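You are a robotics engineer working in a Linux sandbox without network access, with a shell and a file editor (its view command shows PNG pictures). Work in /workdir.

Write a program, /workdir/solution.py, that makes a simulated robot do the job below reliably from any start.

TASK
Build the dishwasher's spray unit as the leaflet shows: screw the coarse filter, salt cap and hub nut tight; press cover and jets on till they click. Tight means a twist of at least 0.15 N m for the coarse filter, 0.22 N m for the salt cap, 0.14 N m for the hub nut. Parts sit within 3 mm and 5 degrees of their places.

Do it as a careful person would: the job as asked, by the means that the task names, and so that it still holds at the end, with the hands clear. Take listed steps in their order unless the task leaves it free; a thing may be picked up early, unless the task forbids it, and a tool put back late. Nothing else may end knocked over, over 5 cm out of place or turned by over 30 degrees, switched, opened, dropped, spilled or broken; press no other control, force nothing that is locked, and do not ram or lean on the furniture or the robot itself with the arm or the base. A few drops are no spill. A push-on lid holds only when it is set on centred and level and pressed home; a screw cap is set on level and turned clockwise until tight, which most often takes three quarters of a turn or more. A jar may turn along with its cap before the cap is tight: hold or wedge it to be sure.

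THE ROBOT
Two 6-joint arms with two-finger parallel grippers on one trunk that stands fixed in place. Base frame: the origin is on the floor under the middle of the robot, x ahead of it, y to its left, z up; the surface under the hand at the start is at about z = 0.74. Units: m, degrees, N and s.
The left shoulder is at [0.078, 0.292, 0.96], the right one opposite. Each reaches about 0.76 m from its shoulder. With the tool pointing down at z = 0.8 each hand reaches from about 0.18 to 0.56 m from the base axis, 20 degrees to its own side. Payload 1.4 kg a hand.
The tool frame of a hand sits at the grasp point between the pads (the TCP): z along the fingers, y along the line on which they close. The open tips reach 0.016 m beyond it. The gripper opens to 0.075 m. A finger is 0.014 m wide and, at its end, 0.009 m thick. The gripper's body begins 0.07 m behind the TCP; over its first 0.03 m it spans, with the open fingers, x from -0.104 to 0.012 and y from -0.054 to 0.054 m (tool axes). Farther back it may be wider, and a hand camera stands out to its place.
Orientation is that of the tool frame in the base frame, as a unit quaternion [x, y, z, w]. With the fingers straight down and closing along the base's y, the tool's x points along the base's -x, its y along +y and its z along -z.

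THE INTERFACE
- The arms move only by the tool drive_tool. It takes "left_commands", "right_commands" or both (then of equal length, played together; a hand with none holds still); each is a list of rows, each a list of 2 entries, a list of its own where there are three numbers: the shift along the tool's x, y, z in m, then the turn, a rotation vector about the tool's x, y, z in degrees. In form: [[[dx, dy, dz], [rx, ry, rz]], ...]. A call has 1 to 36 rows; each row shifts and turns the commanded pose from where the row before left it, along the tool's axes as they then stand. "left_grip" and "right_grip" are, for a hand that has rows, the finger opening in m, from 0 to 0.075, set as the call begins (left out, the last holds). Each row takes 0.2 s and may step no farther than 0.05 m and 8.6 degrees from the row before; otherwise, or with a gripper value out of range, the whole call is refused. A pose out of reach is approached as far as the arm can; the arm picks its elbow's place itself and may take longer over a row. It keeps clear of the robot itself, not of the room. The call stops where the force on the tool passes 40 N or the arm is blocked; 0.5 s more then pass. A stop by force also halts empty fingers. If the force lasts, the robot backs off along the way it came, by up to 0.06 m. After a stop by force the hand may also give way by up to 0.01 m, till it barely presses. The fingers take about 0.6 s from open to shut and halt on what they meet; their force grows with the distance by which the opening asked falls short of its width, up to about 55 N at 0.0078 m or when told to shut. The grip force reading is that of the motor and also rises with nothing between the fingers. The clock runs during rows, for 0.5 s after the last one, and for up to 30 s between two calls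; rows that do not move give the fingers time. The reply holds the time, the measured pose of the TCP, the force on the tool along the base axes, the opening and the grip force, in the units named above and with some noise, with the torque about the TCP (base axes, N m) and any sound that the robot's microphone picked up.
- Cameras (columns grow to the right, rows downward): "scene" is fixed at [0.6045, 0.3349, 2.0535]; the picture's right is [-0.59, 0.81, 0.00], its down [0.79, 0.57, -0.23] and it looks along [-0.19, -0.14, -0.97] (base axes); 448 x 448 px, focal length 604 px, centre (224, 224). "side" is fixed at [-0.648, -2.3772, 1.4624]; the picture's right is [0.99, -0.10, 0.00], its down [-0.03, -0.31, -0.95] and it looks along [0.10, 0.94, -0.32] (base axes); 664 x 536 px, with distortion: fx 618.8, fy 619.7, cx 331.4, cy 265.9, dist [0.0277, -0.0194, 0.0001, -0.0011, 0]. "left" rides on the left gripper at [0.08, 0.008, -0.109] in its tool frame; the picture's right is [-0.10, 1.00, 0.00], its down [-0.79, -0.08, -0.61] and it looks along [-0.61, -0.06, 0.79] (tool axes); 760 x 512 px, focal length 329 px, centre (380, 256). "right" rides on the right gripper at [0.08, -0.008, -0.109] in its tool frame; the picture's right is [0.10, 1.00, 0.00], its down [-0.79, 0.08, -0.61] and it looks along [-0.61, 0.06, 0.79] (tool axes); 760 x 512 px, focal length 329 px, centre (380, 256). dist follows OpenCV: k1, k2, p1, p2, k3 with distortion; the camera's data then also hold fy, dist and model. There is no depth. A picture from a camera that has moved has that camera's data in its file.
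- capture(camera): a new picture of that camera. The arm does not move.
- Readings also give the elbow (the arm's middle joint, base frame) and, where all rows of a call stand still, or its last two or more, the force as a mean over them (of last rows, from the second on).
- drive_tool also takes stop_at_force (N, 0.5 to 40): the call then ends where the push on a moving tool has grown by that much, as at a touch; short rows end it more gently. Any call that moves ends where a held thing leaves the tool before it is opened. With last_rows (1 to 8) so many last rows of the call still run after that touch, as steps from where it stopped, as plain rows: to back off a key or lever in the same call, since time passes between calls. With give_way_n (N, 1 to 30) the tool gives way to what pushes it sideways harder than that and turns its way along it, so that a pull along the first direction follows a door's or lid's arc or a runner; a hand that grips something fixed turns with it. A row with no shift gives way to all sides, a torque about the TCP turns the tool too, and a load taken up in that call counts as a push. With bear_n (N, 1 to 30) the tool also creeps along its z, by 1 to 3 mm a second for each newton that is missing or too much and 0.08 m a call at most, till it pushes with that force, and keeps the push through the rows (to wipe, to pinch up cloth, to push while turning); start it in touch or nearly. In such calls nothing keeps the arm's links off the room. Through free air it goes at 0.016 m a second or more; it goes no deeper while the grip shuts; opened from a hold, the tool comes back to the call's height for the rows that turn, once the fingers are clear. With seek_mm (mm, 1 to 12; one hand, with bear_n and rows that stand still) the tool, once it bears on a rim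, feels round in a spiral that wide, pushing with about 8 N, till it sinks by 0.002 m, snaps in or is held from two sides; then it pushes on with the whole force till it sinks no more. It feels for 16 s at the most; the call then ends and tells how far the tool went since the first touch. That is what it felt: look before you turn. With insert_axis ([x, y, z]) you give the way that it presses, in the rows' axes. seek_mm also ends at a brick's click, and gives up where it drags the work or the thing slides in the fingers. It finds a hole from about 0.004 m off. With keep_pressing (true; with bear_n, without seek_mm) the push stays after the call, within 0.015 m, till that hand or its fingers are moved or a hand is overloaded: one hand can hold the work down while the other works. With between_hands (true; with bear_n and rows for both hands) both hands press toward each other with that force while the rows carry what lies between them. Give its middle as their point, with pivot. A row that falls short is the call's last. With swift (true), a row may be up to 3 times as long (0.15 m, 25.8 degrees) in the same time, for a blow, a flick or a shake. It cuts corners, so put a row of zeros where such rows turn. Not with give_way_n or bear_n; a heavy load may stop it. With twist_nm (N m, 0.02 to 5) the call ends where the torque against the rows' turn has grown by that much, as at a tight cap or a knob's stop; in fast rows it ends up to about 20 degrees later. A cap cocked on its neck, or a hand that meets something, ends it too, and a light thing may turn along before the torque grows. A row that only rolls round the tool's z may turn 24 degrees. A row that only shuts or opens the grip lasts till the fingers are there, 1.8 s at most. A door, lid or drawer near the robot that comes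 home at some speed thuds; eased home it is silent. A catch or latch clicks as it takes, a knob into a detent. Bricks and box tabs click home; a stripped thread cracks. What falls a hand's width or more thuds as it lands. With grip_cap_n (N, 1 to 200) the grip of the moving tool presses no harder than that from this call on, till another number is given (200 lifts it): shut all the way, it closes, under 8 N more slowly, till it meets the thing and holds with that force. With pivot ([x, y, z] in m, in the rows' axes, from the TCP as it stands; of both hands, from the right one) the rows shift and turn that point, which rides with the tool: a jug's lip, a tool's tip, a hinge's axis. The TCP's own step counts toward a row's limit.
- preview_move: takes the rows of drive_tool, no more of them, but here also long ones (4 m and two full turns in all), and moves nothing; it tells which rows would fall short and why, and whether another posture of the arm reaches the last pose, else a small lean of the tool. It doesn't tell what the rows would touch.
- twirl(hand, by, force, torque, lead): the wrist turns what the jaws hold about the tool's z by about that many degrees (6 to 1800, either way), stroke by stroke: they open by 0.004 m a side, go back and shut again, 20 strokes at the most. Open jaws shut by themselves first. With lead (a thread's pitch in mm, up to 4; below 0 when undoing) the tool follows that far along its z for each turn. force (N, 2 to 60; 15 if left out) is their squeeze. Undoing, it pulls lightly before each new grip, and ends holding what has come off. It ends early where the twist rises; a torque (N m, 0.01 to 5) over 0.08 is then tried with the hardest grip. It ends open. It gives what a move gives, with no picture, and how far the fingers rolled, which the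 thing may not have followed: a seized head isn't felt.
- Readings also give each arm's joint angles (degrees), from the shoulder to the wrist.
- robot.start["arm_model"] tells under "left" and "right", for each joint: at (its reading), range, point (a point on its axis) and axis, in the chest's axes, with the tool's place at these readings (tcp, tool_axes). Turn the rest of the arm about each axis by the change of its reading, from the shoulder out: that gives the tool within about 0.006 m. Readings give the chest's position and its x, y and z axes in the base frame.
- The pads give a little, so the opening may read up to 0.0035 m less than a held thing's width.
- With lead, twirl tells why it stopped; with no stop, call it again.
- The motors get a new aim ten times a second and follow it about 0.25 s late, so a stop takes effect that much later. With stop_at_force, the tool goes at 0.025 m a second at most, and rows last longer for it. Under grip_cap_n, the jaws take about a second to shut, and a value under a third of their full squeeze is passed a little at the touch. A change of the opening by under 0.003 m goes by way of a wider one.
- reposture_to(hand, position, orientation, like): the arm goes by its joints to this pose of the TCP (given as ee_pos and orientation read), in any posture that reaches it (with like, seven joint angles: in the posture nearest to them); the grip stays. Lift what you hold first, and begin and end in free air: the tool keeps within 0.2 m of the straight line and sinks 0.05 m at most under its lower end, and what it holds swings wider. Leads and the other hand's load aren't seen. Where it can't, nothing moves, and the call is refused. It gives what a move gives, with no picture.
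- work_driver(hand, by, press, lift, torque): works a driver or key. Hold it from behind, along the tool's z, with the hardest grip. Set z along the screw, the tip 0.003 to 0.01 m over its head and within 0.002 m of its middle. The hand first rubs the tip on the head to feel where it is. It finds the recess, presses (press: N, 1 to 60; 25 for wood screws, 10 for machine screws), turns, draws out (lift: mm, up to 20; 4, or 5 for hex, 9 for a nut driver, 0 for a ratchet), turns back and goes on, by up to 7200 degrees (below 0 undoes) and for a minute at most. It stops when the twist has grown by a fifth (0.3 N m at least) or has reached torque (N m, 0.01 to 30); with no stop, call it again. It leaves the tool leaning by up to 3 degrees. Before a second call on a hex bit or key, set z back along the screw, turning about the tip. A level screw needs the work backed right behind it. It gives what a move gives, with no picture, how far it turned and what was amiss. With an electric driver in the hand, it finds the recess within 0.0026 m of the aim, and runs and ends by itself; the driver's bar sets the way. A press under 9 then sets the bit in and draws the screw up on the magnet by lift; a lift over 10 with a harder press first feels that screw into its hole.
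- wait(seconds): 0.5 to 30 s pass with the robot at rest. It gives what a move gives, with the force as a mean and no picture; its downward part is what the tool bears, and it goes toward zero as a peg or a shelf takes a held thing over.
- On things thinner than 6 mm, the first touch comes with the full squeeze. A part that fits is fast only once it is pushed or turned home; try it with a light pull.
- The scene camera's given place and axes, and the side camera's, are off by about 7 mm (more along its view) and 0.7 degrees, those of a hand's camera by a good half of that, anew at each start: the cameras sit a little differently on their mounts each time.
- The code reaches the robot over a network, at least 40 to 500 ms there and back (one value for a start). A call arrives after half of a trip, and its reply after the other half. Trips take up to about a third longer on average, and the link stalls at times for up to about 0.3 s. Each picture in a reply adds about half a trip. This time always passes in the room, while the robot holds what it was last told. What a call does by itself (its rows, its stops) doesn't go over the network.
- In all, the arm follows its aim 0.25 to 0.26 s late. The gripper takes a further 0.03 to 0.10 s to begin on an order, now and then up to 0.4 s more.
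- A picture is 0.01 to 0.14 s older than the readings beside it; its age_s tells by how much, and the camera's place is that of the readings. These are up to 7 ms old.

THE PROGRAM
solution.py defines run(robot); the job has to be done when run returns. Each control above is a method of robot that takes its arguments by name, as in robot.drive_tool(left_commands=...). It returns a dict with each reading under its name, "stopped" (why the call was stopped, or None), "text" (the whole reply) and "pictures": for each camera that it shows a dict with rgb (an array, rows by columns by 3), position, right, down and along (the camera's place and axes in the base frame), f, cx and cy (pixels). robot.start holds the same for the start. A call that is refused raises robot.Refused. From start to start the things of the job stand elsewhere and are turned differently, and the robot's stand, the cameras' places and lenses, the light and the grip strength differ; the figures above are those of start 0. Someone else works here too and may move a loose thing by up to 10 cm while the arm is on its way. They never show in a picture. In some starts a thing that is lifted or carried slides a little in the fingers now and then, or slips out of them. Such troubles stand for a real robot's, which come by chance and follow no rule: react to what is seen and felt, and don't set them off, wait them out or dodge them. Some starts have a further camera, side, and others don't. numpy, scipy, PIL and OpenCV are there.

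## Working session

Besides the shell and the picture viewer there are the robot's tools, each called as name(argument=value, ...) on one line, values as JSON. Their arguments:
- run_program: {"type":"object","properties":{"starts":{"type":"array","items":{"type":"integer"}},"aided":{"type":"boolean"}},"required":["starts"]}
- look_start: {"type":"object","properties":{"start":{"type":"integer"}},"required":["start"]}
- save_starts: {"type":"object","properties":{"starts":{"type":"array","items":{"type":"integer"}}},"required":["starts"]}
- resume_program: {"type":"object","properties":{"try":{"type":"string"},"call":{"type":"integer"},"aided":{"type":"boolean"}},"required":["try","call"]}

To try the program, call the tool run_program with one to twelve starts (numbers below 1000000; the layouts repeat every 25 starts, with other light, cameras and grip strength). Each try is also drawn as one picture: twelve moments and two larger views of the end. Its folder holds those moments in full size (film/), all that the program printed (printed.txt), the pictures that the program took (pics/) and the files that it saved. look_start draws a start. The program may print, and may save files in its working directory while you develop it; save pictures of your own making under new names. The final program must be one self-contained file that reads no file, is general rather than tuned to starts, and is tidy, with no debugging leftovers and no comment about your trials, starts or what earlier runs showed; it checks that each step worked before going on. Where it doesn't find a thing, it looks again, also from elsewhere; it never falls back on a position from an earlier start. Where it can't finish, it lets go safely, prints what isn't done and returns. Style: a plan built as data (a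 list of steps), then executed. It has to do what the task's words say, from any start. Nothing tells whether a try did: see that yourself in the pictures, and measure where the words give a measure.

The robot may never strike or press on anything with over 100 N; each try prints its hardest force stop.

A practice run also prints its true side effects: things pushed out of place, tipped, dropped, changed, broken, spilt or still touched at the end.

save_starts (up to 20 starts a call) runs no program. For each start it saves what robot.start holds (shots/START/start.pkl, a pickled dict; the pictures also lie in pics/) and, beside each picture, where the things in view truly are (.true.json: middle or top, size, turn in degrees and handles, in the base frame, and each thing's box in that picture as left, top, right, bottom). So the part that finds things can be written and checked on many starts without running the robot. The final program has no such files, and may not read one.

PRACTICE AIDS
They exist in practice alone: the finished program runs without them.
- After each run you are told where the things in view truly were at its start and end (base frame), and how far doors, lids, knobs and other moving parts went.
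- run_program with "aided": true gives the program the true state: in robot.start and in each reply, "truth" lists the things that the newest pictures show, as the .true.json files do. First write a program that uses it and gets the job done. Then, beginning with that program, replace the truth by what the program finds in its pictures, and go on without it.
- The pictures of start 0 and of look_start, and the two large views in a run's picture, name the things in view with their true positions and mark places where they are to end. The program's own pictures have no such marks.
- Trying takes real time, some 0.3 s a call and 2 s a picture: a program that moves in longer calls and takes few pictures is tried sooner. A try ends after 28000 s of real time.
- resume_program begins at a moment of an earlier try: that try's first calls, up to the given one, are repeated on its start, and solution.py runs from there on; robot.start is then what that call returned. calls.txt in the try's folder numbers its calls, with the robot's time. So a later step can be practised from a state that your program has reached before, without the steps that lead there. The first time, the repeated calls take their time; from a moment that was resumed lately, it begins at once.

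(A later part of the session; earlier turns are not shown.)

```bash
cd /workdir; cat src/planner.py src/job.py src/devhooks.py
```

```text
# ---------------------------------------------------------------- choosing poses and ways

TIP = 0.016         # from the grasp point to the fingertips
HOVER = 0.07        # from where a part is looked at before it is gripped
YAWS = pose(rotation=turn(Z, np.arange(0.0, 360, 6)))
TILTS = (0, 7, -7, 14, -14, 21, -21, 28, 34, 39, 43)
SKIM = 0.009        # the height at which a cup is drawn over the bench and the tub's feet
NEVER = 1e3         # the cost of what cannot be done


class Failure(Exception):
    """A step, or an attempt at it, cannot go on."""


def attitude(yaw, tilt):
    """The tool pointing down, leaning toward its camera by tilt."""
    return turn(Z, np.asarray(yaw, float)) @ turn(-Y, np.asarray(tilt, float)) @ DOWN


def hold_for(grip, yaw, tilt, roll=0.0):
    """The tool's pose in a part's frame: its fingertips at the grip's height, and their pads across the part's middle."""
    rotation = attitude(0, tilt)
    lowest = min((rotation @ (x, 0, TIP))[2] for x in (-0.007, 0.007))
    pad = rotation @ (0, 0, TIP - 0.005)
    return pose((*grip.xy, grip.height), turn(Z, float(yaw)) @ turn(X, float(roll))) @ pose((-pad[0], 0, -lowest), rotation)


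def gaps(tools, spheres, things, ground=0.0):
    """For each pose of the tool, how far each of its spheres stays from the bench and the things, up to 0.04 m."""
    centres, radii = np.ascontiguousarray(apply(tools, spheres[:, :3]).reshape(-1, 3).T), np.tile(spheres[:, 3], len(tools))
    nearest = np.minimum(centres[2] - ground, radii + 0.04)
    for shape, at in things:
        local = at[:3, :3].T @ centres - (at[:3, 3] @ at[:3, :3])[:, None]
        near = np.maximum(shape.bounds[0, :, None] - local, local - shape.bounds[1, :, None]).max(0) < nearest
        if near.any():
            nearest[near] = np.minimum(nearest[near], shape.distance(local[:, near].T))
    return (nearest - radii).reshape(len(tools), len(spheres))


def strain(arm, tools):
    """The cost of tool poses for the joints: it grows toward their limits and toward a straight elbow."""
    joints = arm.aim(tools)
    slack = arm.chain.slack(joints)
    return np.where(slack > 1, 4 / np.maximum(slack, 1) + np.maximum(50 - joints[..., 2], 0) / 15 + np.abs(joints[..., 5]) / 400, NEVER)


def cost_of(arm, ways, width, things):
    """The cost of short ways of the hand, given as (choices, poses along the way, 4, 4)."""
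    spheres = hand_spheres(width)
    costs, room = np.zeros(len(ways)), np.full((len(ways), len(spheres)), 0.04)
    for tools in np.swapaxes(ways, 0, 1):
        left = costs < NEVER
        if left.any():
            costs[left] = np.maximum(costs[left], strain(arm, tools[left]))
            left = costs < NEVER
            room[left] = np.minimum(room[left], gaps(tools[left], spheres, things))
            costs[room.min(1) < -0.0005] = NEVER
    return costs + np.sum(np.clip(1 - room / 0.012, 0, 2) ** 3, 1)


def screened(camera, kind, at, things):
    """The share of a part's outline that the things hide from a camera."""
    local, _, seen = kind.shape.outline(apply(inverse(at), camera[:3, 3]))
    return hidden(camera[:3, 3], apply(at, local[seen][::3]), things).mean()


def pick_costs(arm, kind, places, grip, hold, things):
    """The cost of gripping a part at each of these places, coming along the fingers with the part in view."""
    tools = places @ hold
    ways = [tools @ pose(-back * Z) for back in (0, 0.015, 0.04, HOVER)] + [shifted(tools, 0.02 * Z)]
    costs = cost_of(arm, np.stack(ways, 1), grip.opening, things)
    for k in np.flatnonzero(costs < min(costs.min() + 3, NEVER)):
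        costs[k] += 3 * screened(ways[3][k] @ arm.mount(), kind, places[k], things[:1])
    return costs


def place_costs(arm, places, grip, hold, rise, things, swing=0):
    """The cost of bringing a held part down on each of these places from that height, turning it and letting it go."""
    ways = [shifted(places @ hold, up * Z) for up in np.linspace(0, rise, 3)]
    ways += [places @ pose(rotation=turn(Z, -angle)) @ hold for angle in np.linspace(0, swing, int(np.ceil(abs(swing) / 33)) + 1)[1:]]
    return cost_of(arm, np.stack(ways, 1), grip.opening, things)


def route(arm, goal, spheres, things, pace):
    """Joints that lead up, across and down to a pose, clear of the things and above any that may have been moved."""
    start, best = arm.tool, (-1, None)
    allowed = min(0.012, gaps(np.array([start, goal]), spheres, things).min()) - 0.003
    ground = 0.05 if np.linalg.norm(difference(goal, start) * (1, 1, 0, 0.1, 0.1, 0.1)) > 0.03 else -1
    for height in np.arange(min(start[2, 3], goal[2, 3]), 0.36, 0.025):
        above, beyond = (shifted(T, max(0, height - T[2, 3]) * Z) for T in (start, goal))
        legs = arm.line(start, above, pace), arm.line(beyond, goal, pace)
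        for via in [], [pose(beyond[:3, 3], above[:3, :3])], [pose(above[:3, 3], beyond[:3, :3])]:
            stops = [above, *via, beyond]
            across = np.vstack([arm.sweep(a, b, pace) for a, b in zip(stops, stops[1:])])
            room = gaps(arm.true(across), spheres, things, ground).min() - (0.02 if ground > 0 else allowed)
            room = min(room, gaps(arm.true(np.vstack(legs)), spheres, things).min() - allowed)
            best = max(best, (room, np.vstack([legs[0], across, legs[1]])), key=lambda way: way[0])
            if room >= 0:
                return best[1]
    if best[0] < -0.012:
        raise Failure("no free way for the " + arm.hand + " hand")
    return best[1]


def sidestep(arm, hand, load, things):
    """The level shift after which a part that was just gripped can rise freely, as from under the tub's edge."""
    shifts = np.array([0 * X] + [far * turn(Z, angle) @ X for far in (0.008, 0.016, 0.03, 0.045) for angle in range(0, 360, 30)])
    costs = []
    for shift in shifts:
        along = gaps(shifted(arm.tool, np.linspace(0, 1, 4)[:, None] * shift + 0.003 * Z), np.vstack([hand, load]), things, -1).min(1)
        rising = shifted(arm.tool, shift + np.arange(0.012, 0.1, 0.012)[:, None] * Z)
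        room = gaps(rising, np.vstack([hand, load]), things, -1).min()
        costs.append(np.linalg.norm(shift) + 6 * max(0, 0.006 - room) + 6 * max(0, min(along[0], 0.004) - along.min())
                     + 0.1 * (not arm.reaches(rising[0])))
    return shifts[np.argmin(costs)]


def viewpoints(arm, cells, things):
    """Poses from which a hand can look over the bench, and which cells each of them shows well."""
    x, y, yaw, tilt = (g.ravel() for g in np.meshgrid(np.arange(-0.15, 0.25, 0.06), np.arange(-0.35, 0.36, 0.07), np.arange(0, 360, 30), (0, 15, 30)))
    tools = pose(np.c_[x, y, np.full(len(x), 0.17)], attitude(yaw, tilt))
    tools = tools[arm.chain.slack(arm.aim(tools)) > 5]
    tools = tools[gaps(tools, hand_spheres(OPEN), things).min(1) > 0.025]
    return tools, np.array([in_view(tool @ arm.mount(), cells, things) for tool in tools])


def in_view(camera, cells, things):
    """Which cells a hand's camera sees steeply, from near by and clear of its fingers."""
    local = apply(inverse(camera), cells)
    across, down = (local[:, :2] / np.maximum(local[:, 2:], 0.01)).T
    far = np.linalg.norm(local, axis=1)
    shown = (np.abs(across) < 1.0) & (-0.7 < down) & (down < -0.12) & (far < 0.45) & (camera[2, 3] > 0.68 * far)
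    shown[shown] = ~hidden(camera[:3, 3], cells[shown], things, 0.004)
    return shown


# ---------------------------------------------------------------- looking

class Workplace:
    """The two arms, what they know of themselves and of the bench, and their moves through free air."""

    def __init__(self, robot):
        self.robot, self.arms = robot, [Arm(robot, hand) for hand in ("left", "right")]
        self.calibration = Calibration(self.arms)
        self.scene = Scene(inverse(self.calibration.tub))
        self.cells = np.stack(np.meshgrid(*(np.arange(a + 0.05, b - 0.02, 0.015) for a, b in zip(*AREA)), 0.008), -1).reshape(-1, 3)
        self.views = {}

    def obstacles(self, arm, *but):
        other = self.arms[arm.side > 0]
        return self.scene.things(*but) + [(Shape([((-0.11, -0.06, -0.3), (0.1, 0.06, 0.02))]), other.tool)]

    def load(self, arm):
        """The spheres of what the hand holds, in the tool's frame."""
        if arm.part is None:
            return np.zeros((0, 4))
        return np.c_[apply(inverse(arm.hold), arm.part.kind.spheres[:, :3]), arm.part.kind.spheres[:, 3]]

    def travel(self, arm, goal, width=OPEN):
        """Brings a hand to a pose in free air, after the other one has made room."""
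        self.park(self.arms[arm.side > 0])
        arm.parked = False
        self.fly(arm, goal, width)

    def park(self, arm):
        if not arm.parked:
            self.fly(arm, inverse(self.calibration.tub) @ pose((0.24, arm.side * 0.365, 1.03), attitude(arm.side * 20, 0)), OPEN)
            arm.parked = True

    def fly(self, arm, goal, width):
        spheres = np.vstack([hand_spheres(arm.width if arm.part else width), self.load(arm)])
        path = route(arm, goal, spheres, self.obstacles(arm), 0.03 if arm.part else 0.04)
        if arm.follow(path, None if arm.part else width):
            raise Failure(f"the {arm.hand} hand was stopped on its way: {arm.reply['stopped']}")
        arm.settle(goal, 0.003, 2)

    def picture(self, arm, shot, joints=None):
        return Picture(shot, arm.true(arm.joints if joints is None else joints) @ arm.mount(), arm.mount(), arm.width)

    def look(self, arm):
        """Takes a picture and learns from the fingers and the tub in it how the arm truly stands."""
        shot, calibration = arm.capture(), self.calibration
        if arm.width > OPEN - 0.003:
            picture = Picture(shot, arm.mount(), arm.mount(), arm.width)
            if calibration.seen(arm, False):
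                fit = picture.fit(fingers_shape(arm.width), pose(), spread(2, 0.3), reach=4, masked=False)
            else:
                fit = find_fingers(picture, arm.width, np.arange(-0.012, 0.013, 0.002))
            if fit.good(0.7):
                calibration.add(arm, picture.camera, fit, False)
                if calibration.seen(arm, False) == 1:
                    calibration.solve()
        picture, known = self.picture(arm, shot), calibration.seen(arm, True)
        others = self.scene.things()[3:] + ([(arm.part.kind.shape, arm.tool @ inverse(arm.hold))] if arm.part else [])
        doubt = spread(12, 3) if known < 3 else spread(4, 0.8)
        fit = picture.fit(TUB, pose(), doubt, others, reach=(45, 25, 20, 10)[min(known, 3)])
        fit = picture.fit(TUB, pose(), doubt, others, reach=4, guess=fit.pose)
        if not known and not fit.good(0.86, 150):
            fit = find_tub(picture)
        note("look", arm.hand, "tub %.2f %d" % (fit.share, fit.count), mm(fit.pose))
        if fit.good(0.84, 70):
            calibration.add(arm, picture.camera, fit, True)
            calibration.solve()
            self.scene.fixed[3] = TRUNK, inverse(calibration.tub)
        return shot

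    def facing(self, arm, target, distance, yaws, part=None):
        """A free pose in reach from which the hand's camera looks down on a point, and on a part there, if there is one."""
        rotations = attitude(*(g.ravel() for g in np.meshgrid(yaws, (0, 10, 20, 30, 40))))
        tools = pose(target - distance * rotations[:, :, 2], rotations)
        costs = strain(arm, tools) - 10 * unit((tools @ arm.mount())[:, :3, 3] - target)[:, 2]
        costs += NEVER * (gaps(tools, hand_spheres(OPEN), self.scene.things()).min(1) < 0.025)
        for k in np.flatnonzero(costs < NEVER / 2) if part else ():
            costs[k] += 30 * screened(tools[k] @ arm.mount(), part.kind, part.pose, self.scene.things(part))
        return tools[np.argmin(costs)] if costs.min() < NEVER / 2 else None

    def calibrate(self):
        """Finds the tub, and has each hand look at it from several sides."""
        for arm in self.arms:
            if arm.tool[2, 3] < 0.25:
                arm.go(shifted(arm.tool, (0.26 - arm.tool[2, 3]) * Z), 0.03)
            self.look(arm)
        for y in 0, -0.2, 0.2, -0.1, 0.1:
            if not any(self.calibration.seen(arm, True) for arm in self.arms):
                arm = self.arms[y <= 0]
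                self.travel(arm, self.facing(arm, np.array([0, y, 0.06]), 0.22, range(0, 360, 15)))
                self.look(arm)
        shots, target = [], np.array([0, -0.02, 0.08])
        for arm in self.arms:
            for k, (yaw, distance) in enumerate(((-60, 0.15), (60, 0.15), (0, 0.11), (-30, 0.18), (30, 0.18), (0, 0.2))):
                goal = self.facing(arm, target, distance, [yaw + angle_about(Z, X, target - apply(arm.stand, arm.chain.points[0]))])
                if goal is not None and (k < 3 or self.calibration.seen(arm, True) < 3):
                    self.travel(arm, goal)
                    shots.append((arm, self.look(arm), arm.joints))
            if self.calibration.seen(arm, True) < 2:
                raise Failure(f"the {arm.hand} hand's camera does not find the tub")
        return [self.picture(*shot) for shot in shots]

    def survey(self, wanted, pictures=()):
        """Looks over the bench, each time where most is still unseen, till the wanted parts are all found."""
        solid = self.scene.fixed[:1] + self.scene.fixed[3:]
        for arm in self.arms:
            if arm not in self.views:
                self.views[arm] = viewpoints(arm, self.cells, self.scene.fixed)
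        unseen, used = np.ones(len(self.cells)), {arm: np.zeros(len(self.views[arm][0]), bool) for arm in self.arms}
        for picture in pictures:
            self.scene.update(picture)
            unseen[in_view(picture.camera, self.cells, solid)] *= 0.2
        for _ in range(24):
            if all(part.pose is not None for part in wanted):
                return
            gains = {arm: (self.views[arm][1] @ unseen) * ~used[arm] * (0.6 if arm.parked else 1) for arm in self.arms}
            arm = max(self.arms, key=lambda arm: gains[arm].max())
            best = np.argmax(gains[arm])
            used[arm][best] = True
            unseen[self.views[arm][1][best]] *= 0.1
            self.travel(arm, self.views[arm][0][best])
            self.scene.update(self.picture(arm, self.look(arm)))
            note("survey", arm.hand, [part.kind.name for part in wanted if part.pose is None])


# ---------------------------------------------------------------- development only
import os, pickle, time
np.set_printoptions(precision=2, suppress=True, linewidth=200)
_dev = {"calls": 0, "out": None, "t": 0}
def note(*a):
    if _dev["out"] is None: _dev["out"] = open("notes.txt", "w")
    _dev["out"].write(f"[{_dev['calls']} {_dev['t']:.0f}s] " + " ".join(map(str, a)) + "\n"); _dev["out"].flush()
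def mm(T, B=None):
    return np.round(difference(T, pose() if B is None else B) * ([1000] * 3 + [57.3] * 3), 1)
class Counting:
    def __init__(self, robot, start): self._r, self.start, self.Refused = robot, start, robot.Refused
    def __getattr__(self, name):
        def call(**k):
            _dev["calls"] += 1
            r = getattr(self._r, name)(**k); _dev["t"] = r.get("time_s", _dev["t"]); _dev["last"] = r
            if r.get("stopped") and "as much as" not in r["stopped"] and "amount asked" not in r["stopped"]: note("STOP", r["stopped"])
            return r
        return call
def checkpoint(w, tag):
    st = dict(start=w.robot.start, calls=_dev["calls"], tag=tag, place=w.calibration.place, parts=[{k: v for k, v in vars(p).items() if k != "kind"} for p in w.scene.parts],
              arms=[dict(errors=a.errors, leaning=a.leaning, mount_offsets=a.mount_offsets, hold=a.hold, parked=a.parked, grip=vars(a.grip) if hasattr(a,"grip") else None) for a in w.arms],
              held=[w.scene.parts.index(a.part) if a.part else None for a in w.arms], sightings=[w.calibration.sightings[a] for a in w.arms])
    st["start"] = {k: ({n: {q: u for q, u in p.items() if q != "rgb"} for n, p in v.items()} if k == "pictures" else v) for k, v in st["start"].items()}
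    pickle.dump(st, open(f"state_{_dev['calls']:04d}.pkl", "wb")); note("checkpoint", tag)
def begin(robot, cls):
    """-> workplace, tag of the checkpoint resumed from (None for a fresh start)"""
    if robot.start["time_s"] < 0.01: return cls(Counting(robot, robot.start)), None
    st = pickle.load(open(open("/workdir/tmp/resume.txt").read().strip(), "rb")); _dev["calls"] = st["calls"]
    w = cls(Counting(robot, st["start"])); w.calibration.place = st["place"]; w.scene.fixed[3] = TRUNK, inverse(w.calibration.tub)
    for p, d in zip(w.scene.parts, st["parts"]): vars(p).update(d)
    for a, d, h, s in zip(w.arms, st["arms"], st["held"], st["sightings"]):
        vars(a).update(d); a.grip = d.get("grip") and Grip(**d["grip"]); a.calibrate(a.errors, w.calibration.tub); a.part = None if h is None else w.scene.parts[h]; w.calibration.sightings[a] = s
    r = w.robot.wait(seconds=0.5)
    for a in w.arms: a.read(r)
    return w, st["tag"]
def snap(name, picture, items, z=2, box=(180, 60, 580, 380)):
    im = cv2.resize(np.clip(picture.rgb[:, :, ::-1], 0, 255).astype('uint8'), None, fx=z, fy=z, interpolation=cv2.INTER_CUBIC)
    for k, (shape, at) in enumerate(items):
        for u in picture.edges(shape, at, [o for o in items if o[1] is not at])[2]: cv2.circle(im, np.int32(((u + .5) * z - .5) * 16), 12, [(0, 255, 0), (255, 0, 255), (0, 255, 255)][k % 3], -1, cv2.LINE_AA, 4)
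    cv2.imwrite(f"v{_dev['calls']:04d}_{name}.jpg", im[box[1] * z:box[3] * z, box[0] * z:box[2] * z], [1, 90])
def said(r):
    return [l[:150] for l in r["text"].splitlines() if not l.startswith(("left", "right", "chest", "time_s", "head pan"))]
_look = Workplace.look
def _logged(self, arm, *a, **k):
    shot = _look(self, arm, *a, **k)
    pickle.dump(dict(shot={n: v for n, v in shot.items() if n != "rgb"}, camera=arm.tool @ arm.mount(), mount=arm.mount(), width=arm.width, tub=self.calibration.tub, hand=arm.hand, sum=int(shot["rgb"].sum()),
                     poses=[p.pose for p in self.scene.parts], loose=[p.loose for p in self.scene.parts], held=self.scene.parts.index(arm.part) if arm.part else None, hold=arm.hold), open(f"look_{_dev['calls']:04d}.pkl", "wb"))
    return shot
Workplace.look = _logged
```

```bash
cd /workdir; cat src/skills.py
```

```text
# ---------------------------------------------------------------- choosing how to carry a part

@dataclass
class Carry:
    """One arm takes a part from where it lies (turned as in source) to a target, holding it so."""
    cost: float
    arm: Arm
    grip: Grip
    hold: np.ndarray
    bite: np.ndarray = None   # how the fingers first meet the part
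    swing: float = 0          # by how much the hand can turn it at the target
    source: np.ndarray = None
    target: np.ndarray = None


def holds(arms, grips, tilts, swings=(0,), stiffness=0.0):
    """All ways to hold a part, the plainest first."""
    found = [Carry(max(abs(tilt) / 5, stiffness * tilt ** 2) + abs(grip.roll) / 2 + (grip != grips[0]) * (3 + 400 * grip.xy[0] ** 2) + (swings[0] - swing) / 40,
                   arm, grip, hold_for(grip, yaw, tilt), hold_for(grip, yaw, tilt, grip.roll), swing)
             for grip in grips for tilt in tilts for yaw in grip.yaws or (0,) for swing in swings for arm in arms]
    return sorted(found, key=lambda carry: carry.cost)


def taking(carry, part, things):
    """The carry with the best way to pick the part up from among the other things."""
    sources = part.pose[None] if carry.grip.yaws else part.pose @ YAWS
    costs = pick_costs(carry.arm, part.kind, sources, carry.grip, carry.bite, things + [(part.kind.shape, part.pose)])
    return replace(carry, cost=carry.cost + costs.min(), source=sources[costs.argmin()])


def leaving(carry, targets, rise, things):
    """The carry with the best of these places to bring the part down on."""
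    costs = place_costs(carry.arm, targets, carry.grip, carry.hold, rise, things, carry.swing)
    return replace(carry, cost=carry.cost + costs.min(), target=targets[costs.argmin()])


def cheapest(carries, complete, count=1, most=NEVER):
    """The cheapest possible ones of some carries, given in the order of their own cost, once each is completed."""
    found = []
    for carry in carries:
        if carry.cost > (found[count - 1].cost if len(found) >= count else most):
            break
        found = sorted(found + [done for done in [complete(carry)] if done.cost < most], key=lambda done: done.cost)
    return found[:count]


def fetches_of(arms, part, things, count=6):
    """The best ways to pick a part up at all."""
    return cheapest(holds(arms, part.kind.fetch_grips, TILTS), lambda carry: taking(carry, part, things), count)


def relay(part, fetches, mounts, things, later):
    """The best of the fetches, with a free place on the bench from which one of the mounts can take the part among the later things."""
    spots = pose(np.stack(np.meshgrid(np.arange(-0.12, 0.26, 0.02), np.arange(-0.36, 0.37, 0.02), 0), -1).reshape(-1, 3))
    places = spots[:, None] @ YAWS[::3]
    sample = places if part.kind.radius > 0.05 else places[:, :1]
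    room = gaps(sample.reshape(-1, 4, 4), part.kind.spheres, [*things, BENCH_EDGE], -1).min(1).reshape(len(spots), -1)
    places, room = places[room.max(1) > 0.012], room[room.max(1) > 0.012]
    crowding = 5 * (1 - room / 0.04) + NEVER * (room < 0.012)
    best = Carry(NEVER, None, None, None)
    varied = {(mount.arm, mount.hold[0, 0] > 0, mount.hold[2, 2] > -0.9): mount for mount in reversed(mounts)}
    for fetch, mount in product(fetches, sorted(varied.values(), key=lambda mount: mount.cost)):
        def total(leave, take, crowding):
            leave, take = (costs.reshape(len(crowding), -1) for costs in (leave, take))
            return fetch.cost + mount.cost + crowding + leave + (take if mount.grip.yaws else take.min(1, keepdims=True))
        if fetch.cost + mount.cost > best.cost - 2 or not len(places):
            continue
        bounds = total(strain(fetch.arm, places @ fetch.hold), strain(mount.arm, places @ mount.hold), crowding).min(1)
        for rows in np.array_split(np.argsort(bounds), len(bounds) // 8 + 1):
            if bounds[rows[0]] > best.cost - 4:
                break
            near = places[rows].reshape(-1, 4, 4)
            costs = total(place_costs(fetch.arm, near, fetch.grip, fetch.hold, 0.04, things),
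                          pick_costs(mount.arm, part.kind, near, mount.grip, mount.hold, later), crowding[rows])
            if costs.min() < best.cost:
                best = replace(fetch, cost=costs.min(), target=near[costs.argmin()])
    return best


def choose(arms, part, mounts, things):
    """How to bring a part to one of the mounts, or else to a place from where that is easier. Also whether it is the former."""
    if not mounts:
        raise Failure("no hand can reach its place")
    direct = cheapest(mounts, lambda carry: taking(carry, part, things))
    if direct and direct[0].cost < mounts[0].cost + 8:
        return direct[0], True
    fetches = fetches_of(arms, part, things)
    fetch = relay(part, fetches, mounts, things, things)
    if direct and direct[0].cost < fetch.cost + 4:
        return direct[0], True
    if fetch.arm is None:
        fetch = relay(part, fetches, holds(arms, part.kind.grips[:1], (0,)), things, things)
    if fetch.arm is None:
        raise Failure("no hand can bring it to its place")
    return fetch, False


def trailing(path, part):
    """Where a part stands after a cup has drawn it along these points."""
    return pose((path[-1] - (CUP_BORE - part.kind.radius) * unit(path[-1] - path[-2])) * (1, 1, 0))


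def rakings(arms, cup, part, things, later):
    """The ways to set a cup over a part and draw it out to where a hand can take it. Their targets are the cup's whole path."""
    play = CUP_BORE - part.kind.radius
    rim = np.c_[cup.kind.shape.edges[::3, :3] + SKIM * Z, np.zeros(len(cup.kind.shape.edges[::3]))]
    body = np.vstack([rim, (0, 0, 0.004, part.kind.radius)])
    ways = turned(YAWS[:, :3, :3], X)

    def room(points):
        clear = gaps(pose(points.reshape(-1, 3)), body, things, -1).min(1)
        return np.minimum(clear, BENCH_EDGE[0].distance(points.reshape(-1, 3)) - 0.012).reshape(points.shape[:-1])

    def legs(starts, ways, lengths):
        points = starts[:, None, None] + ways[:, None] * lengths[:, None]
        least = np.minimum.accumulate(room(points), 2)
        return np.nonzero(least > 0.0015)[0], points[least > 0.0015], least[least > 0.0015]

    starts = part.pose[:3, 3] + np.vstack([far * ways[::5] for far in np.linspace(0.002, play - 0.0015, 6)])
    starts = starts[room(starts) > 0.0015]
    first, bends, least = legs(starts, ways[::5], np.arange(0.015, 0.26, 0.015))
    second, ends, then = legs(bends, ways[::5], np.array([0.025, 0.05]))
    paths = np.stack([starts[first][second], bends[second], ends], 1)
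    costs = 20 * np.linalg.norm(np.diff(paths, axis=1), axis=2).sum(1) - 600 * np.minimum(np.minimum(least[second], then), 0.006) - 100 * room(ends)
    tried = []
    for path in paths[np.argsort(costs)]:
        end = trailing(path, part)
        if len(tried) < 30 and all(np.linalg.norm(end[:3, 3] - other) > 0.015 for other in tried):
            tried.append(end[:3, 3])
            if cheapest(holds(arms, part.kind.grips, TILTS[::2]), lambda carry: taking(carry, Part(part.kind, end), later), most=10):
                stops = np.array([path[0] + 0.11 * Z, path[0] + 0.05 * Z, *np.linspace(path[0], path[1], 4), path[2]]) + SKIM * Z
                places = pose(stops, YAWS[::2, None, :3, :3])

                def along(carry):
                    costs = cost_of(carry.arm, places @ carry.hold, carry.grip.opening, things)
                    return replace(carry, cost=carry.cost + costs.min(), target=places[costs.argmin(), [2, 5, 6]])
                found = cheapest(holds(arms, cup.kind.grips, TILTS), along, 8, most=20)
                if found:
                    return found
    return []


# ---------------------------------------------------------------- gripping and setting down

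SQUEEZE = 35   # N


class Hands(Workplace):
    """Gripping, carrying and setting down."""

    def hover(self, part, carry):
        """Brings the hand to just before a part, as wide open as there is room for."""
        tool = part.pose @ carry.bite @ pose(-HOVER * Z)
        roomy = gaps(tool[None], hand_spheres(OPEN), self.scene.things()).min() > 0.008
        self.travel(carry.arm, tool, OPEN if roomy else carry.grip.opening)

    def locate(self, part, carry):
        """Looks at a loose part and its neighbours from near by, and leaves the hand before it."""
        arm, view, before = carry.arm, None, part.pose
        if screened(part.pose @ carry.bite @ pose(-HOVER * Z) @ arm.mount(), part.kind, part.pose, self.scene.things(part)) > 0.25:
            view = self.facing(arm, part.pose[:3, 3], 0.13, range(0, 360, 15), part)
        self.hover(part, carry) if view is None else self.travel(arm, view)
        picture = self.picture(arm, self.look(arm))
        part.pose = self.scene.recognise(picture, part, before)[0]
        if part.pose is None or np.linalg.norm(part.pose[:3, 3] - before[:3, 3]) > 0.008:
            self.scene.update(picture)
            raise Failure("it is not where it was")
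        note("located", part.kind.name, mm(part.pose, before))
        snap("at", picture, [(part.kind.shape, part.pose)], 1, (130, 30, 630, 380))
        if view is not None:
            self.hover(part, carry)

    def close_on(self, part, carry):
        """Goes down along the fingers and grips a part."""
        arm, grip, goal = carry.arm, carry.grip, part.pose @ carry.bite
        for back, tolerance in (0.05, 0.0015), ((part.kind.face - grip.height + 0.006) / -goal[2, 2], 0.001):
            arm.go(goal @ pose(-back * Z), 0.012, grip.opening, stop_at_force=15 if back < 0.05 else 30)
            arm.settle(goal @ pose(-back * Z), tolerance, 4)
        stopped = arm.go(goal, 0.005, stop_at_force=10)
        if arm.miss(goal) > 0.003 and stopped:
            raise Failure("the fingers met something beside it")
        arm.settle(goal, 0.0006)
        note("down", stopped, mm(arm.tool, goal))
        arm.grip = grip
        arm.call([STILL], 0, grip_cap_n=SQUEEZE)
        note("shut", arm.width, arm.reply[arm.hand + "_gripper_force"], mm(arm.tool, goal))
        if not arm.gripping:
            arm.call([STILL], grip.opening)
            raise Failure("the fingers did not close on it")
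        off = apply(inverse(arm.tool), apply(part.pose, (*grip.xy, grip.height)))[1]
        arm.part, arm.hold = part, carry.hold @ inverse(goal) @ arm.tool @ pose(off * Y)

    def pick(self, part, carry):
        arm, part.pose = carry.arm, carry.source
        note("=====", part.kind.name, "%.1f" % carry.cost, arm.hand, carry.grip, "tilt %.0f" % np.degrees(np.arccos(-carry.hold[2, 2])), carry.swing, mm(carry.source), np.round(carry.target[..., :3, 3] * 1000))
        self.locate(part, carry)
        self.close_on(part, carry)
        part.pose, part.loose = None, False
        shift = sidestep(arm, hand_spheres(arm.width), self.load(arm), self.scene.things())
        if shift.any():
            arm.go(shifted(arm.tool, shift + 0.003 * Z), 0.006, stop_at_force=12)
        arm.go(shifted(arm.tool, 0.03 * Z), 0.008)
        note("lifted", arm.width, shift, said(arm.reply))
        self.check_grip(arm)

    def check_grip(self, arm):
        if not arm.gripping:
            raise Failure("it slipped from the fingers")

    def check_hold(self, arm):
        """Looks where the part sits in the fingers, also if it has slid. Returns the picture."""
        self.check_grip(arm)
        kind, picture = arm.part.kind, self.picture(arm, self.look(arm))
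        near, far = (picture.fit(kind.shape, arm.held, reframed(spread(shift, turns), arm.tool[:3, :3]), reach=reach) for shift, turns, reach in (
            ((2, 0.6, 0.8), (0.5, 1, 1 * bool(kind.period)), 10), ((4, 1, 4), (1.5, 5, 3 * bool(kind.period)), 22)))
        fit = far if far.count > 1.15 * near.count + 2 else near
        note("in hand %.2f %d / %.2f %d" % (near.share, near.count, far.share, far.count), *(mm(inverse(arm.tool) @ f.pose, inverse(arm.hold)) for f in (near, far)))
        if fit.good(0.55):
            arm.hold = inverse(fit.pose) @ arm.tool
        snap("held", picture, [(kind.shape, arm.held)], 1, (130, 30, 630, 380))
        return picture

    def release(self, arm):
        """Opens the fingers and draws them back."""
        arm.relax()
        arm.call([STILL], arm.grip.opening)
        arm.part = None
        arm.go(arm.tool @ pose(-0.02 * Z), 0.008)
        arm.go(shifted(arm.tool, 0.03 * Z), 0.015)

    def lay_aside(self, arm, target):
        part = arm.part
        self.travel(arm, shifted(target, 0.03 * Z) @ arm.hold)
        self.check_hold(arm)
        arm.go(shifted(target, 0.008 * Z) @ arm.hold, stop_at_force=12)
        arm.push(arm.held[2, 3], 6)
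        note("aside", said(arm.reply), mm(arm.held, target))
        self.check_grip(arm)
        part.pose, part.loose = pose(arm.held[:3, 3] * (1, 1, 0), turn(Z, heading(arm.held))), True
        self.release(arm)

    def fetch(self, part, uses):
        """Takes a part in hand for one of the carries that uses() lists, by way of other places on the bench if need be."""
        for _ in range(4):
            carry, direct = choose(self.arms, part, uses(), self.scene.things(part))
            self.pick(part, carry)
            if direct:
                return carry
            self.lay_aside(carry.arm, carry.target)
        raise Failure("no hand can bring it to its place")

    def rake(self, cup, part, uses):
        """Sets the cup over a part that the fingers cannot get at, draws it out and puts the cup back."""
        carry = self.fetch(cup, uses)
        arm, path = carry.arm, carry.target[:, :3, 3]
        self.travel(arm, shifted(carry.target[0], 0.11 * Z) @ arm.hold)
        self.check_hold(arm)
        points = [path[0] + 0.06 * Z, path[0] + 0.015 * Z, *np.linspace(path[0], path[1], int(np.linalg.norm(path[1] - path[0]) / 0.03) + 2), path[2]]
        for point in points:
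            goal = pose(point, carry.target[0, :3, :3]) @ arm.hold
            stopped = arm.go(goal, 0.005, stop_at_force=10)
            note("rake", stopped, np.round(point * 1000), mm(arm.tool, goal), arm.force)
            self.check_grip(arm)
            if stopped and arm.miss(goal) > 0.003:
                raise Failure("the cup is held up")
            arm.settle(goal, 0.0008, 4)
        part.pose = trailing(path, part)
        arm.go(shifted(arm.tool, -0.004 * unit(path[2] - path[1])))
        arm.go(shifted(arm.tool, 0.03 * Z), 0.006)
        self.lay_aside(arm, shifted(carry.source, -carry.source[2, 3] * Z))
```

```bash
cd /workdir; cat src/mount.py
```

```text
# ---------------------------------------------------------------- the plan

@dataclass(frozen=True)
class Step:
    """A part goes on a base, at a point of it. The heights are those of the part's foot in the base's frame."""
    action: str          # lay, press or screw a part; or make_room, or align
    part: str = ""
    xy: tuple = (0, 0)
    clear: float = 0.0   # above this nothing is in its way
    entry: float = 0.0   # here it meets the close fit
    seat: float = 0.0    # here it is home
    slack: float = 0.0   # it is surely in the fit when it is no higher than this over its seat
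    yaws: tuple = ()
    torque: float = 0.0
    pitch: float = 0.0
    base: str = "tub"

    def __str__(self):
        return f"{self.action.replace('_', ' ')} {self.part or self.base}"


PLAN = [
    Step("lay", "drain valve", DRAIN, FLOOR, FLOOR, 0.041, 0.006),
    Step("press", "pump cover", DRAIN, 0.063, 0.063, 0.055, 0.006),
    Step("lay", "mesh plate", (0, 0.050), POST_TOP, SHOULDER, DECK, 0.0035, yaws=(-90,)),
    Step("make_room", base="on the bench"),
    Step("lay", "fine filter", SUMP, 0.079, 0.079, 0.020, 0.012),
    Step("screw", "coarse filter", SUMP, 0.086, 0.086, 0.0455, 0.007, torque=0.15, pitch=0.004),
    Step("lay", "salt seal", NECK, NECK_TOP, NECK_TOP, DECK, 0.008),
    Step("screw", "salt cap", NECK, NECK_TOP, NECK_TOP, 0.080, 0.011, torque=0.22, pitch=0.003),
    Step("lay", "bearing washer", (0, 0), POST_TOP, POST_TOP, SHOULDER, 0.010),
    Step("lay", "spray arm", (0, 0), POST_TOP, POST_TOP, 0.104, 0.008, yaws=(90, -90)),
    Step("screw", "hub nut", (0, 0), POST_TOP, POST_TOP, 0.120, 0.013, torque=0.14, pitch=0.002),
    Step("align", base="spray arm"),
    *(Step("press", jet, (end * peg, 0), PEG_TOP, PEG_TOP, BLADE_TOP, 0.003, base="spray arm")
      for jet, peg in zip(("orange jet", "white jet"), PEGS) for end in (1, -1)),
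    Step("align", base="spray arm")]
MOUNTS = [step for step in PLAN if step.part]


# ---------------------------------------------------------------- mounting

class Job(Hands):
    """Carries out the steps of the plan."""

    def __init__(self, robot):
        super().__init__(robot)
        self.placed = {}   # the part that sits in each step's fit

    def base(self, step):
        """The shape and pose of what a step's part goes on."""
        if step.base == "tub":
            return TUB, pose()
        earlier = next(other for other in MOUNTS if other.part == step.base)
        return KINDS[step.base].shape, self.placed[earlier].pose if earlier in self.placed else self.seats(earlier)[0]

    def seats(self, step):
        turns = pose(rotation=turn(Z, np.array(step.yaws, float))) if step.yaws else YAWS
        return self.base(step)[1] @ pose((*step.xy, step.seat)) @ turns

    def around(self, step, part):
        """The things that will stand around a part when its step has come."""
        earlier = [other for other in MOUNTS[:MOUNTS.index(step)] if other.part != step.part and other not in self.placed]
        gone = [other for before in earlier for other in self.scene.named(before.part)]
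        return self.scene.things(part, *gone) + [(KINDS[other.part].shape, self.seats(other)[0]) for other in earlier]

    def mounts(self, step, part, seats=None):
        """The ways in which a hand can hold a part to mount it, the best first."""
        seats, things, grip = shifted(self.seats(step) if seats is None else seats, 0.003 * Z), self.around(step, part), part.kind.grips[0]
        swings = (0,) if not step.pitch else (195,) if grip.yaws else (195, 150, 110, 70)
        carries = holds(self.arms, [grip], (0, 10) if step.pitch else (0, 10, -10, 20, 34, 43), swings, 1 / 55)
        return cheapest(carries, lambda carry: leaving(carry, seats, step.clear - step.seat + 0.012, things), 20)

    def make_room(self, _):
        """Moves each part now that would be hard to take by the time of its step."""
        cup = self.scene.named(CUP)[0]
        self.survey([part for part in self.scene.parts if part.loose])
        for step in {step.part: step for step in MOUNTS if step not in self.placed}.values():
            for part in (part for part in self.scene.named(step.part) if part.pose is not None):
                later = self.around(step, part)
                then = min([carry.cost for carry in fetches_of(self.arms, part, later, 1)] + [NEVER])
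                fetches = fetches_of(self.arms, part, self.scene.things(part)) if then > 12 else []
                now = fetches[0].cost if fetches else then

                def uses():
                    return rakings(self.arms, cup, part, self.scene.things(part), self.around(step, part))
                if now > 22 and part.kind.radius < 0.02 and cup.pose is not None and uses():
                    self.rake(cup, part, uses)
                elif now < then - 4:
                    fetch = relay(part, fetches, self.mounts(step, part), self.scene.things(part), later)
                    if fetch.arm:
                        self.pick(part, fetch)
                        self.lay_aside(fetch.arm, fetch.target)

    def refit(self, picture, step, others):
        """The pose of a step's base as this picture shows it, or None. Keeps track of the spray arm, which spins freely."""
        shape, at = self.base(step)
        doubt, others = spread(1, (0.3, 0.3, 0.2 if shape is TUB else 2)), [thing for thing in others if thing[0] is not shape]
        fit = picture.fit(shape, at, doubt, others, reach=4)
        if shape is not TUB and not fit.good(0.75, 40):
            starts = at @ pose(rotation=turn(Z, np.arange(-90, 90, 1.5)))
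            start = max(starts, key=lambda at: picture.sweep(shape, at, 3, others)[0] * min(len(picture.edges(shape, at, others)[0]), 80))
            fit = picture.fit(shape, start, doubt, others, reach=4)
        note("base %.2f %d" % (fit.share, fit.count), mm(fit.pose, at))
        if not fit.good(0.7, 40):
            return at if shape is TUB else None
        if shape is not TUB:
            self.scene.named(step.base)[0].pose = pose(at[:3, 3], turn(Z, heading(fit.pose)))
        return fit.pose

    def present(self, arm, step, target):
        """Brings the held part to just over its fit, by what the camera shows of both. Returns its seat."""
        seat = inverse(self.base(step)[1]) @ shifted(target, -0.003 * Z)
        for _ in range(3):
            over = shifted(self.base(step)[1] @ seat, (step.clear - step.seat + 0.012) * Z)
            self.travel(arm, over @ arm.hold)
            picture = self.check_hold(arm)
            base = self.refit(picture, step, self.scene.things() + [(arm.part.kind.shape, arm.held)])
            if base is not None and np.linalg.norm((base @ seat - arm.held)[:2, 3]) < 0.012:
                break
        else:
            raise Failure("its place is not to be seen")
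        snap("over", picture, [(arm.part.kind.shape, arm.held), (self.base(step)[0], base)], 1, (130, 30, 630, 380))
        seat = base @ seat
        for height, tolerance in (step.clear, 0.002), (step.entry, 0.0004):
            goal = shifted(seat, (height - step.seat + 0.0025) * Z) @ arm.hold
            arm.go(goal, 0.005, stop_at_force=8) if arm.miss(goal) > 0.002 else None
            arm.settle(goal, tolerance)
        note("presented", mm(arm.held, seat))
        return seat

    def lower(self, arm, step, seat):
        """Lowers the held part into its fit, and feels for the opening wherever it stays short."""
        def gap():
            return arm.held[2, 3] - seat[2, 3]
        sought = 0
        for force in 8, 12, 12, 12, 12, 12:
            before = gap()
            arm.push(max(before, 0), force)
            note("lowered", force, said(arm.reply), mm(arm.held, seat), arm.force)
            self.check_grip(arm)
            if gap() < (0.002 if step.action == "lay" else step.slack) or before - gap() < 0.001 and gap() < step.slack:
                return
            if before - gap() < 0.001:
                if sought == 2:
                    break
                sought += 1
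                arm.call([STILL] * 3, bear_n=10, seek_mm=2 + 2 * sought, insert_axis=(-arm.tool[2, :3]).tolist())
                note("sought", said(arm.reply), mm(arm.held, seat), arm.force)
                arm.relax()
        if gap() > step.slack:
            raise Failure("it does not go into its fit")

    def press(self, arm):
        """Presses the held part on till it clicks or, failing that, withstands a light pull."""
        for force in 15, 20, 25, 30:
            if not clicked(arm.sounds):
                arm.push(0.004, force)
                note("pressed", force, said(arm.reply), arm.force)
        if not clicked(arm.sounds):
            height = arm.tool[2, 3]
            arm.go(shifted(arm.tool, 0.01 * Z), 0.003, stop_at_force=5)
            if arm.tool[2, 3] > height + 0.004 or not arm.gripping:
                raise Failure("it does not click")

    def stroke(self, arm, degrees, pace, bear=0.0, **options):
        """Turns the held part clockwise, with the command that much lower. Returns how far, and whether it was stopped."""
        before, angles = heading(arm.tool), np.linspace(0, degrees, int(abs(degrees) / pace) + 2)[1:]
        tools = pose(arm.held[:3, 3], turn(Z, -angles)) @ pose(-arm.held[:3, 3]) @ arm.tool
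        stopped = arm.follow(arm.aim(shifted(tools, -np.minimum(0.002 * np.arange(1, len(angles) + 1), bear)[:, None] * Z)), **options)
        self.check_grip(arm)
        return (before - heading(arm.tool) + 20) % 360 - 20, bool(stopped)

    def regrip(self, arm, degrees, foot):
        """Lets go of a part on its thread and takes it again with the hand turned back."""
        arm.relax()
        held, lift = pose(foot, turn(Z, heading(arm.held))), 0.016 * bool(arm.part.kind.period) * Z
        arm.call([STILL], arm.grip.opening)
        ways = shifted(held, lift) @ pose(rotation=turn(Z, degrees * eased(degrees, 8)[:, 0])) @ arm.hold
        arm.go(shifted(held, lift) @ arm.hold, 0.008)
        arm.follow(arm.aim(ways))
        if lift.any():
            arm.settle(ways[-1], 0.001, 4)
            arm.go(shifted(ways[-1], -lift), 0.005, stop_at_force=8)
        arm.settle(shifted(ways[-1], -lift), 0.001, 4)
        arm.call([STILL], 0)
        self.check_grip(arm)

    def screw(self, arm, step, seat, swing):
        """Runs the held part down its thread in long strokes, and goes on in small steps till the twist is well over the one asked."""
        period, rise = arm.part.kind.period, np.clip(arm.held[2, 3] - seat[2, 3], 0, step.slack)
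        done, total, snug, twists = 0.0, 0.0, False, []
        arm.call([STILL], 0, grip_cap_n=200)
        for _ in range(150):
            if done > swing - 12:
                self.regrip(arm, period or done, seat[:3, 3] + max(0.001, rise - step.pitch * total / 360) * Z)
                done -= period or done
                note("regripped", arm.width, mm(arm.held, seat))
            if snug:
                went = self.stroke(arm, 2, 1.1)[0]
                twists.append(arm.twist)
                snug = len(twists) < 4 or max(twists[-2:]) > 0.13
            else:
                went, snug = self.stroke(arm, swing - done, 6, 0.005, twist_nm=0.12)
                snug, twists = snug or arm.twist > 0.2, []
            done, total = done + went, total + went
            note("turned %.0f" % total, snug, mm(arm.held, seat)[:3], arm.force, arm.reply[arm.hand + "_moment"], arm.sounds)
            if len(twists) > 1 and min(twists[-2:]) > step.torque + 0.17:
                return
            if total > 360 * (step.slack / step.pitch + 1):
                break
        raise Failure("it does not get tight")

    def sighted(self, picture, step, part):
        """Where a picture shows a part that was put in its fit, or None."""
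        seat = inverse(self.base(step)[1]) @ part.pose
        base = self.refit(picture, step, self.scene.things())
        if base is None:
            return None
        part.pose = self.base(step)[1] @ seat
        doubt = spread((2, 2, 4 if step.pitch else 2), (1, 1, 3 * bool(part.kind.period)))
        fit = picture.fit(part.kind.shape, base @ seat, doubt, self.scene.things(part), reach=12 if step.pitch else 6)
        note("mounted %.2f %d" % (fit.share, fit.count), mm(fit.pose, base @ seat))
        snap("done", picture, [(part.kind.shape, fit.pose), (self.base(step)[0], base)], 1, (130, 30, 630, 380))
        return self.base(step)[1] @ inverse(base) @ fit.pose if fit.good(0.45) else None

    def inspect(self, arm, step, part):
        """Where a part sits in its fit. If it shows neither from here nor from two other sides, it is taken for lost."""
        for yaws in None, range(0, 360, 15), range(-60, 61, 15):
            view = yaws and self.facing(arm, part.pose[:3, 3], 0.1 if yaws.start else 0.13, yaws, part)
            if view is not None:
                self.travel(arm, view)
            found = self.sighted(self.picture(arm, self.look(arm)), step, part)
            if found is not None:
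                return found
        part.pose, part.loose = None, True
        del self.placed[step]
        raise Failure("it has not stayed in its place")

    def insert(self, step):
        """Fetches a part for a step and lowers it into its fit. Returns the carry and the part's seat."""
        parts = [part for part in self.scene.named(step.part) if part.loose]
        self.survey(parts)
        parts = [part for part in parts if part.pose is not None]
        if not parts:
            raise Failure("it is nowhere to be seen")
        part = min(parts, key=lambda part: np.linalg.norm(part.pose[:3, 3] - self.seats(step)[0, :3, 3]))
        carry = self.fetch(part, lambda: self.mounts(step, part))
        seat = self.present(carry.arm, step, carry.target)
        carry.arm.sounds.clear()
        self.lower(carry.arm, step, seat)
        if step.action == "press":
            self.press(carry.arm)
        self.placed[step], part.pose = part, pose(apply(self.base(step)[1], (*step.xy, step.seat)), turn(Z, heading(seat)))
        return carry, seat

    def retake(self, step, part):
        """Grips a part again that sits on its thread. Returns the carry and the part's seat."""
        seat = part.pose
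        found = self.inspect(min(self.arms, key=lambda arm: arm.parked), step, part)
        carries = self.mounts(step, part, pose(seat[None, :3, 3], found[:3, :3]) if part.kind.period else None)
        if not carries:
            raise Failure("no hand can take it again")
        part.pose = pose((*seat[:2, 3], found[2, 3]), carries[0].target[:3, :3])
        try:
            self.hover(part, carries[0])
            self.close_on(part, carries[0])
        finally:
            part.pose = seat
        return carries[0], seat

    def mount(self, step):
        if step not in self.placed or step.pitch:
            carry, seat = self.retake(step, self.placed[step]) if step in self.placed else self.insert(step)
            try:
                if step.pitch:
                    self.screw(carry.arm, step, seat, carry.swing)
            finally:
                if step.pitch:
                    self.placed[step].pose[:3, :3] = turn(Z, heading(carry.arm.held))
                self.release(carry.arm)
        part = self.placed[step]
        found = self.inspect(min(self.arms, key=lambda arm: arm.parked), step, part)
        if found[2, 3] > part.pose[2, 3] + 0.004:
            raise Failure("it does not sit home")

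    def align(self, step):
        """Turns the spray arm on its post till it lies along the tub."""
        part = self.scene.named(step.base)[0]
        for _ in range(6):
            before, things = heading(part.pose), self.scene.things(part)
            carries = cheapest(holds(self.arms, part.kind.grips[:1], (0, 10, 20), (wrap(before - 90, 180),)), lambda carry: leaving(carry, part.pose[None], 0.05, things))
            if not carries:
                break
            arm = carries[0].arm
            self.hover(part, carries[0])
            if self.refit(self.picture(arm, self.look(arm)), step, self.scene.things()) is None:
                continue
            error = wrap(heading(part.pose) - 90, 180)
            note("align", error)
            if abs(error) < 1.5:
                return
            if abs(wrap(heading(part.pose) - before)) < 10:
                self.close_on(part, carries[0])
                self.stroke(arm, error, 3)
                arm.settle(pose(part.pose[:3, 3], turn(Z, heading(part.pose) - error)) @ arm.hold, 0.0005, 4)
                part.pose = pose(part.pose[:3, 3], turn(Z, heading(arm.held)))
                self.release(arm)
        raise Failure("it does not lie along the tub")

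    def recover(self, arm):
        """Frees a hand after a mishap."""
        arm.relax()
        part = arm.part
        if part in self.placed.values():
            self.release(arm)
        elif part and arm.gripping:
            arm.go(shifted(arm.tool, 0.06 * Z), 0.008, stop_at_force=15)
            carry, things = Carry(0, arm, arm.grip, arm.hold), self.scene.things()
            spot = relay(part, [carry], [carry], things, things).target
            if spot is not None:
                self.lay_aside(arm, spot)
        elif part:
            part.pose, part.loose, arm.part = None, True, None
        if arm.tool[2, 3] < 0.15:
            arm.go(arm.tool @ pose(-0.04 * Z), 0.01, stop_at_force=15)

    def do(self, step):
        """Carries out a step, and tries again after a mishap. Returns what went wrong last, or None once it is done."""
        trouble = None
        for _ in range(6):
            try:
                for arm in self.arms if trouble else ():
                    self.recover(arm)
                self.mount(step) if step.part else getattr(self, step.action)(step)
                return None
            except Failure as failure:
                trouble = failure
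                note("FAILURE", failure)
        return trouble


def clicked(sounds):
    """Whether the last thing heard of a catch was that it took."""
    return [sound for sound in sounds if sound in ("snap", "click", "pop")][-1:] in (["snap"], ["click"])
```

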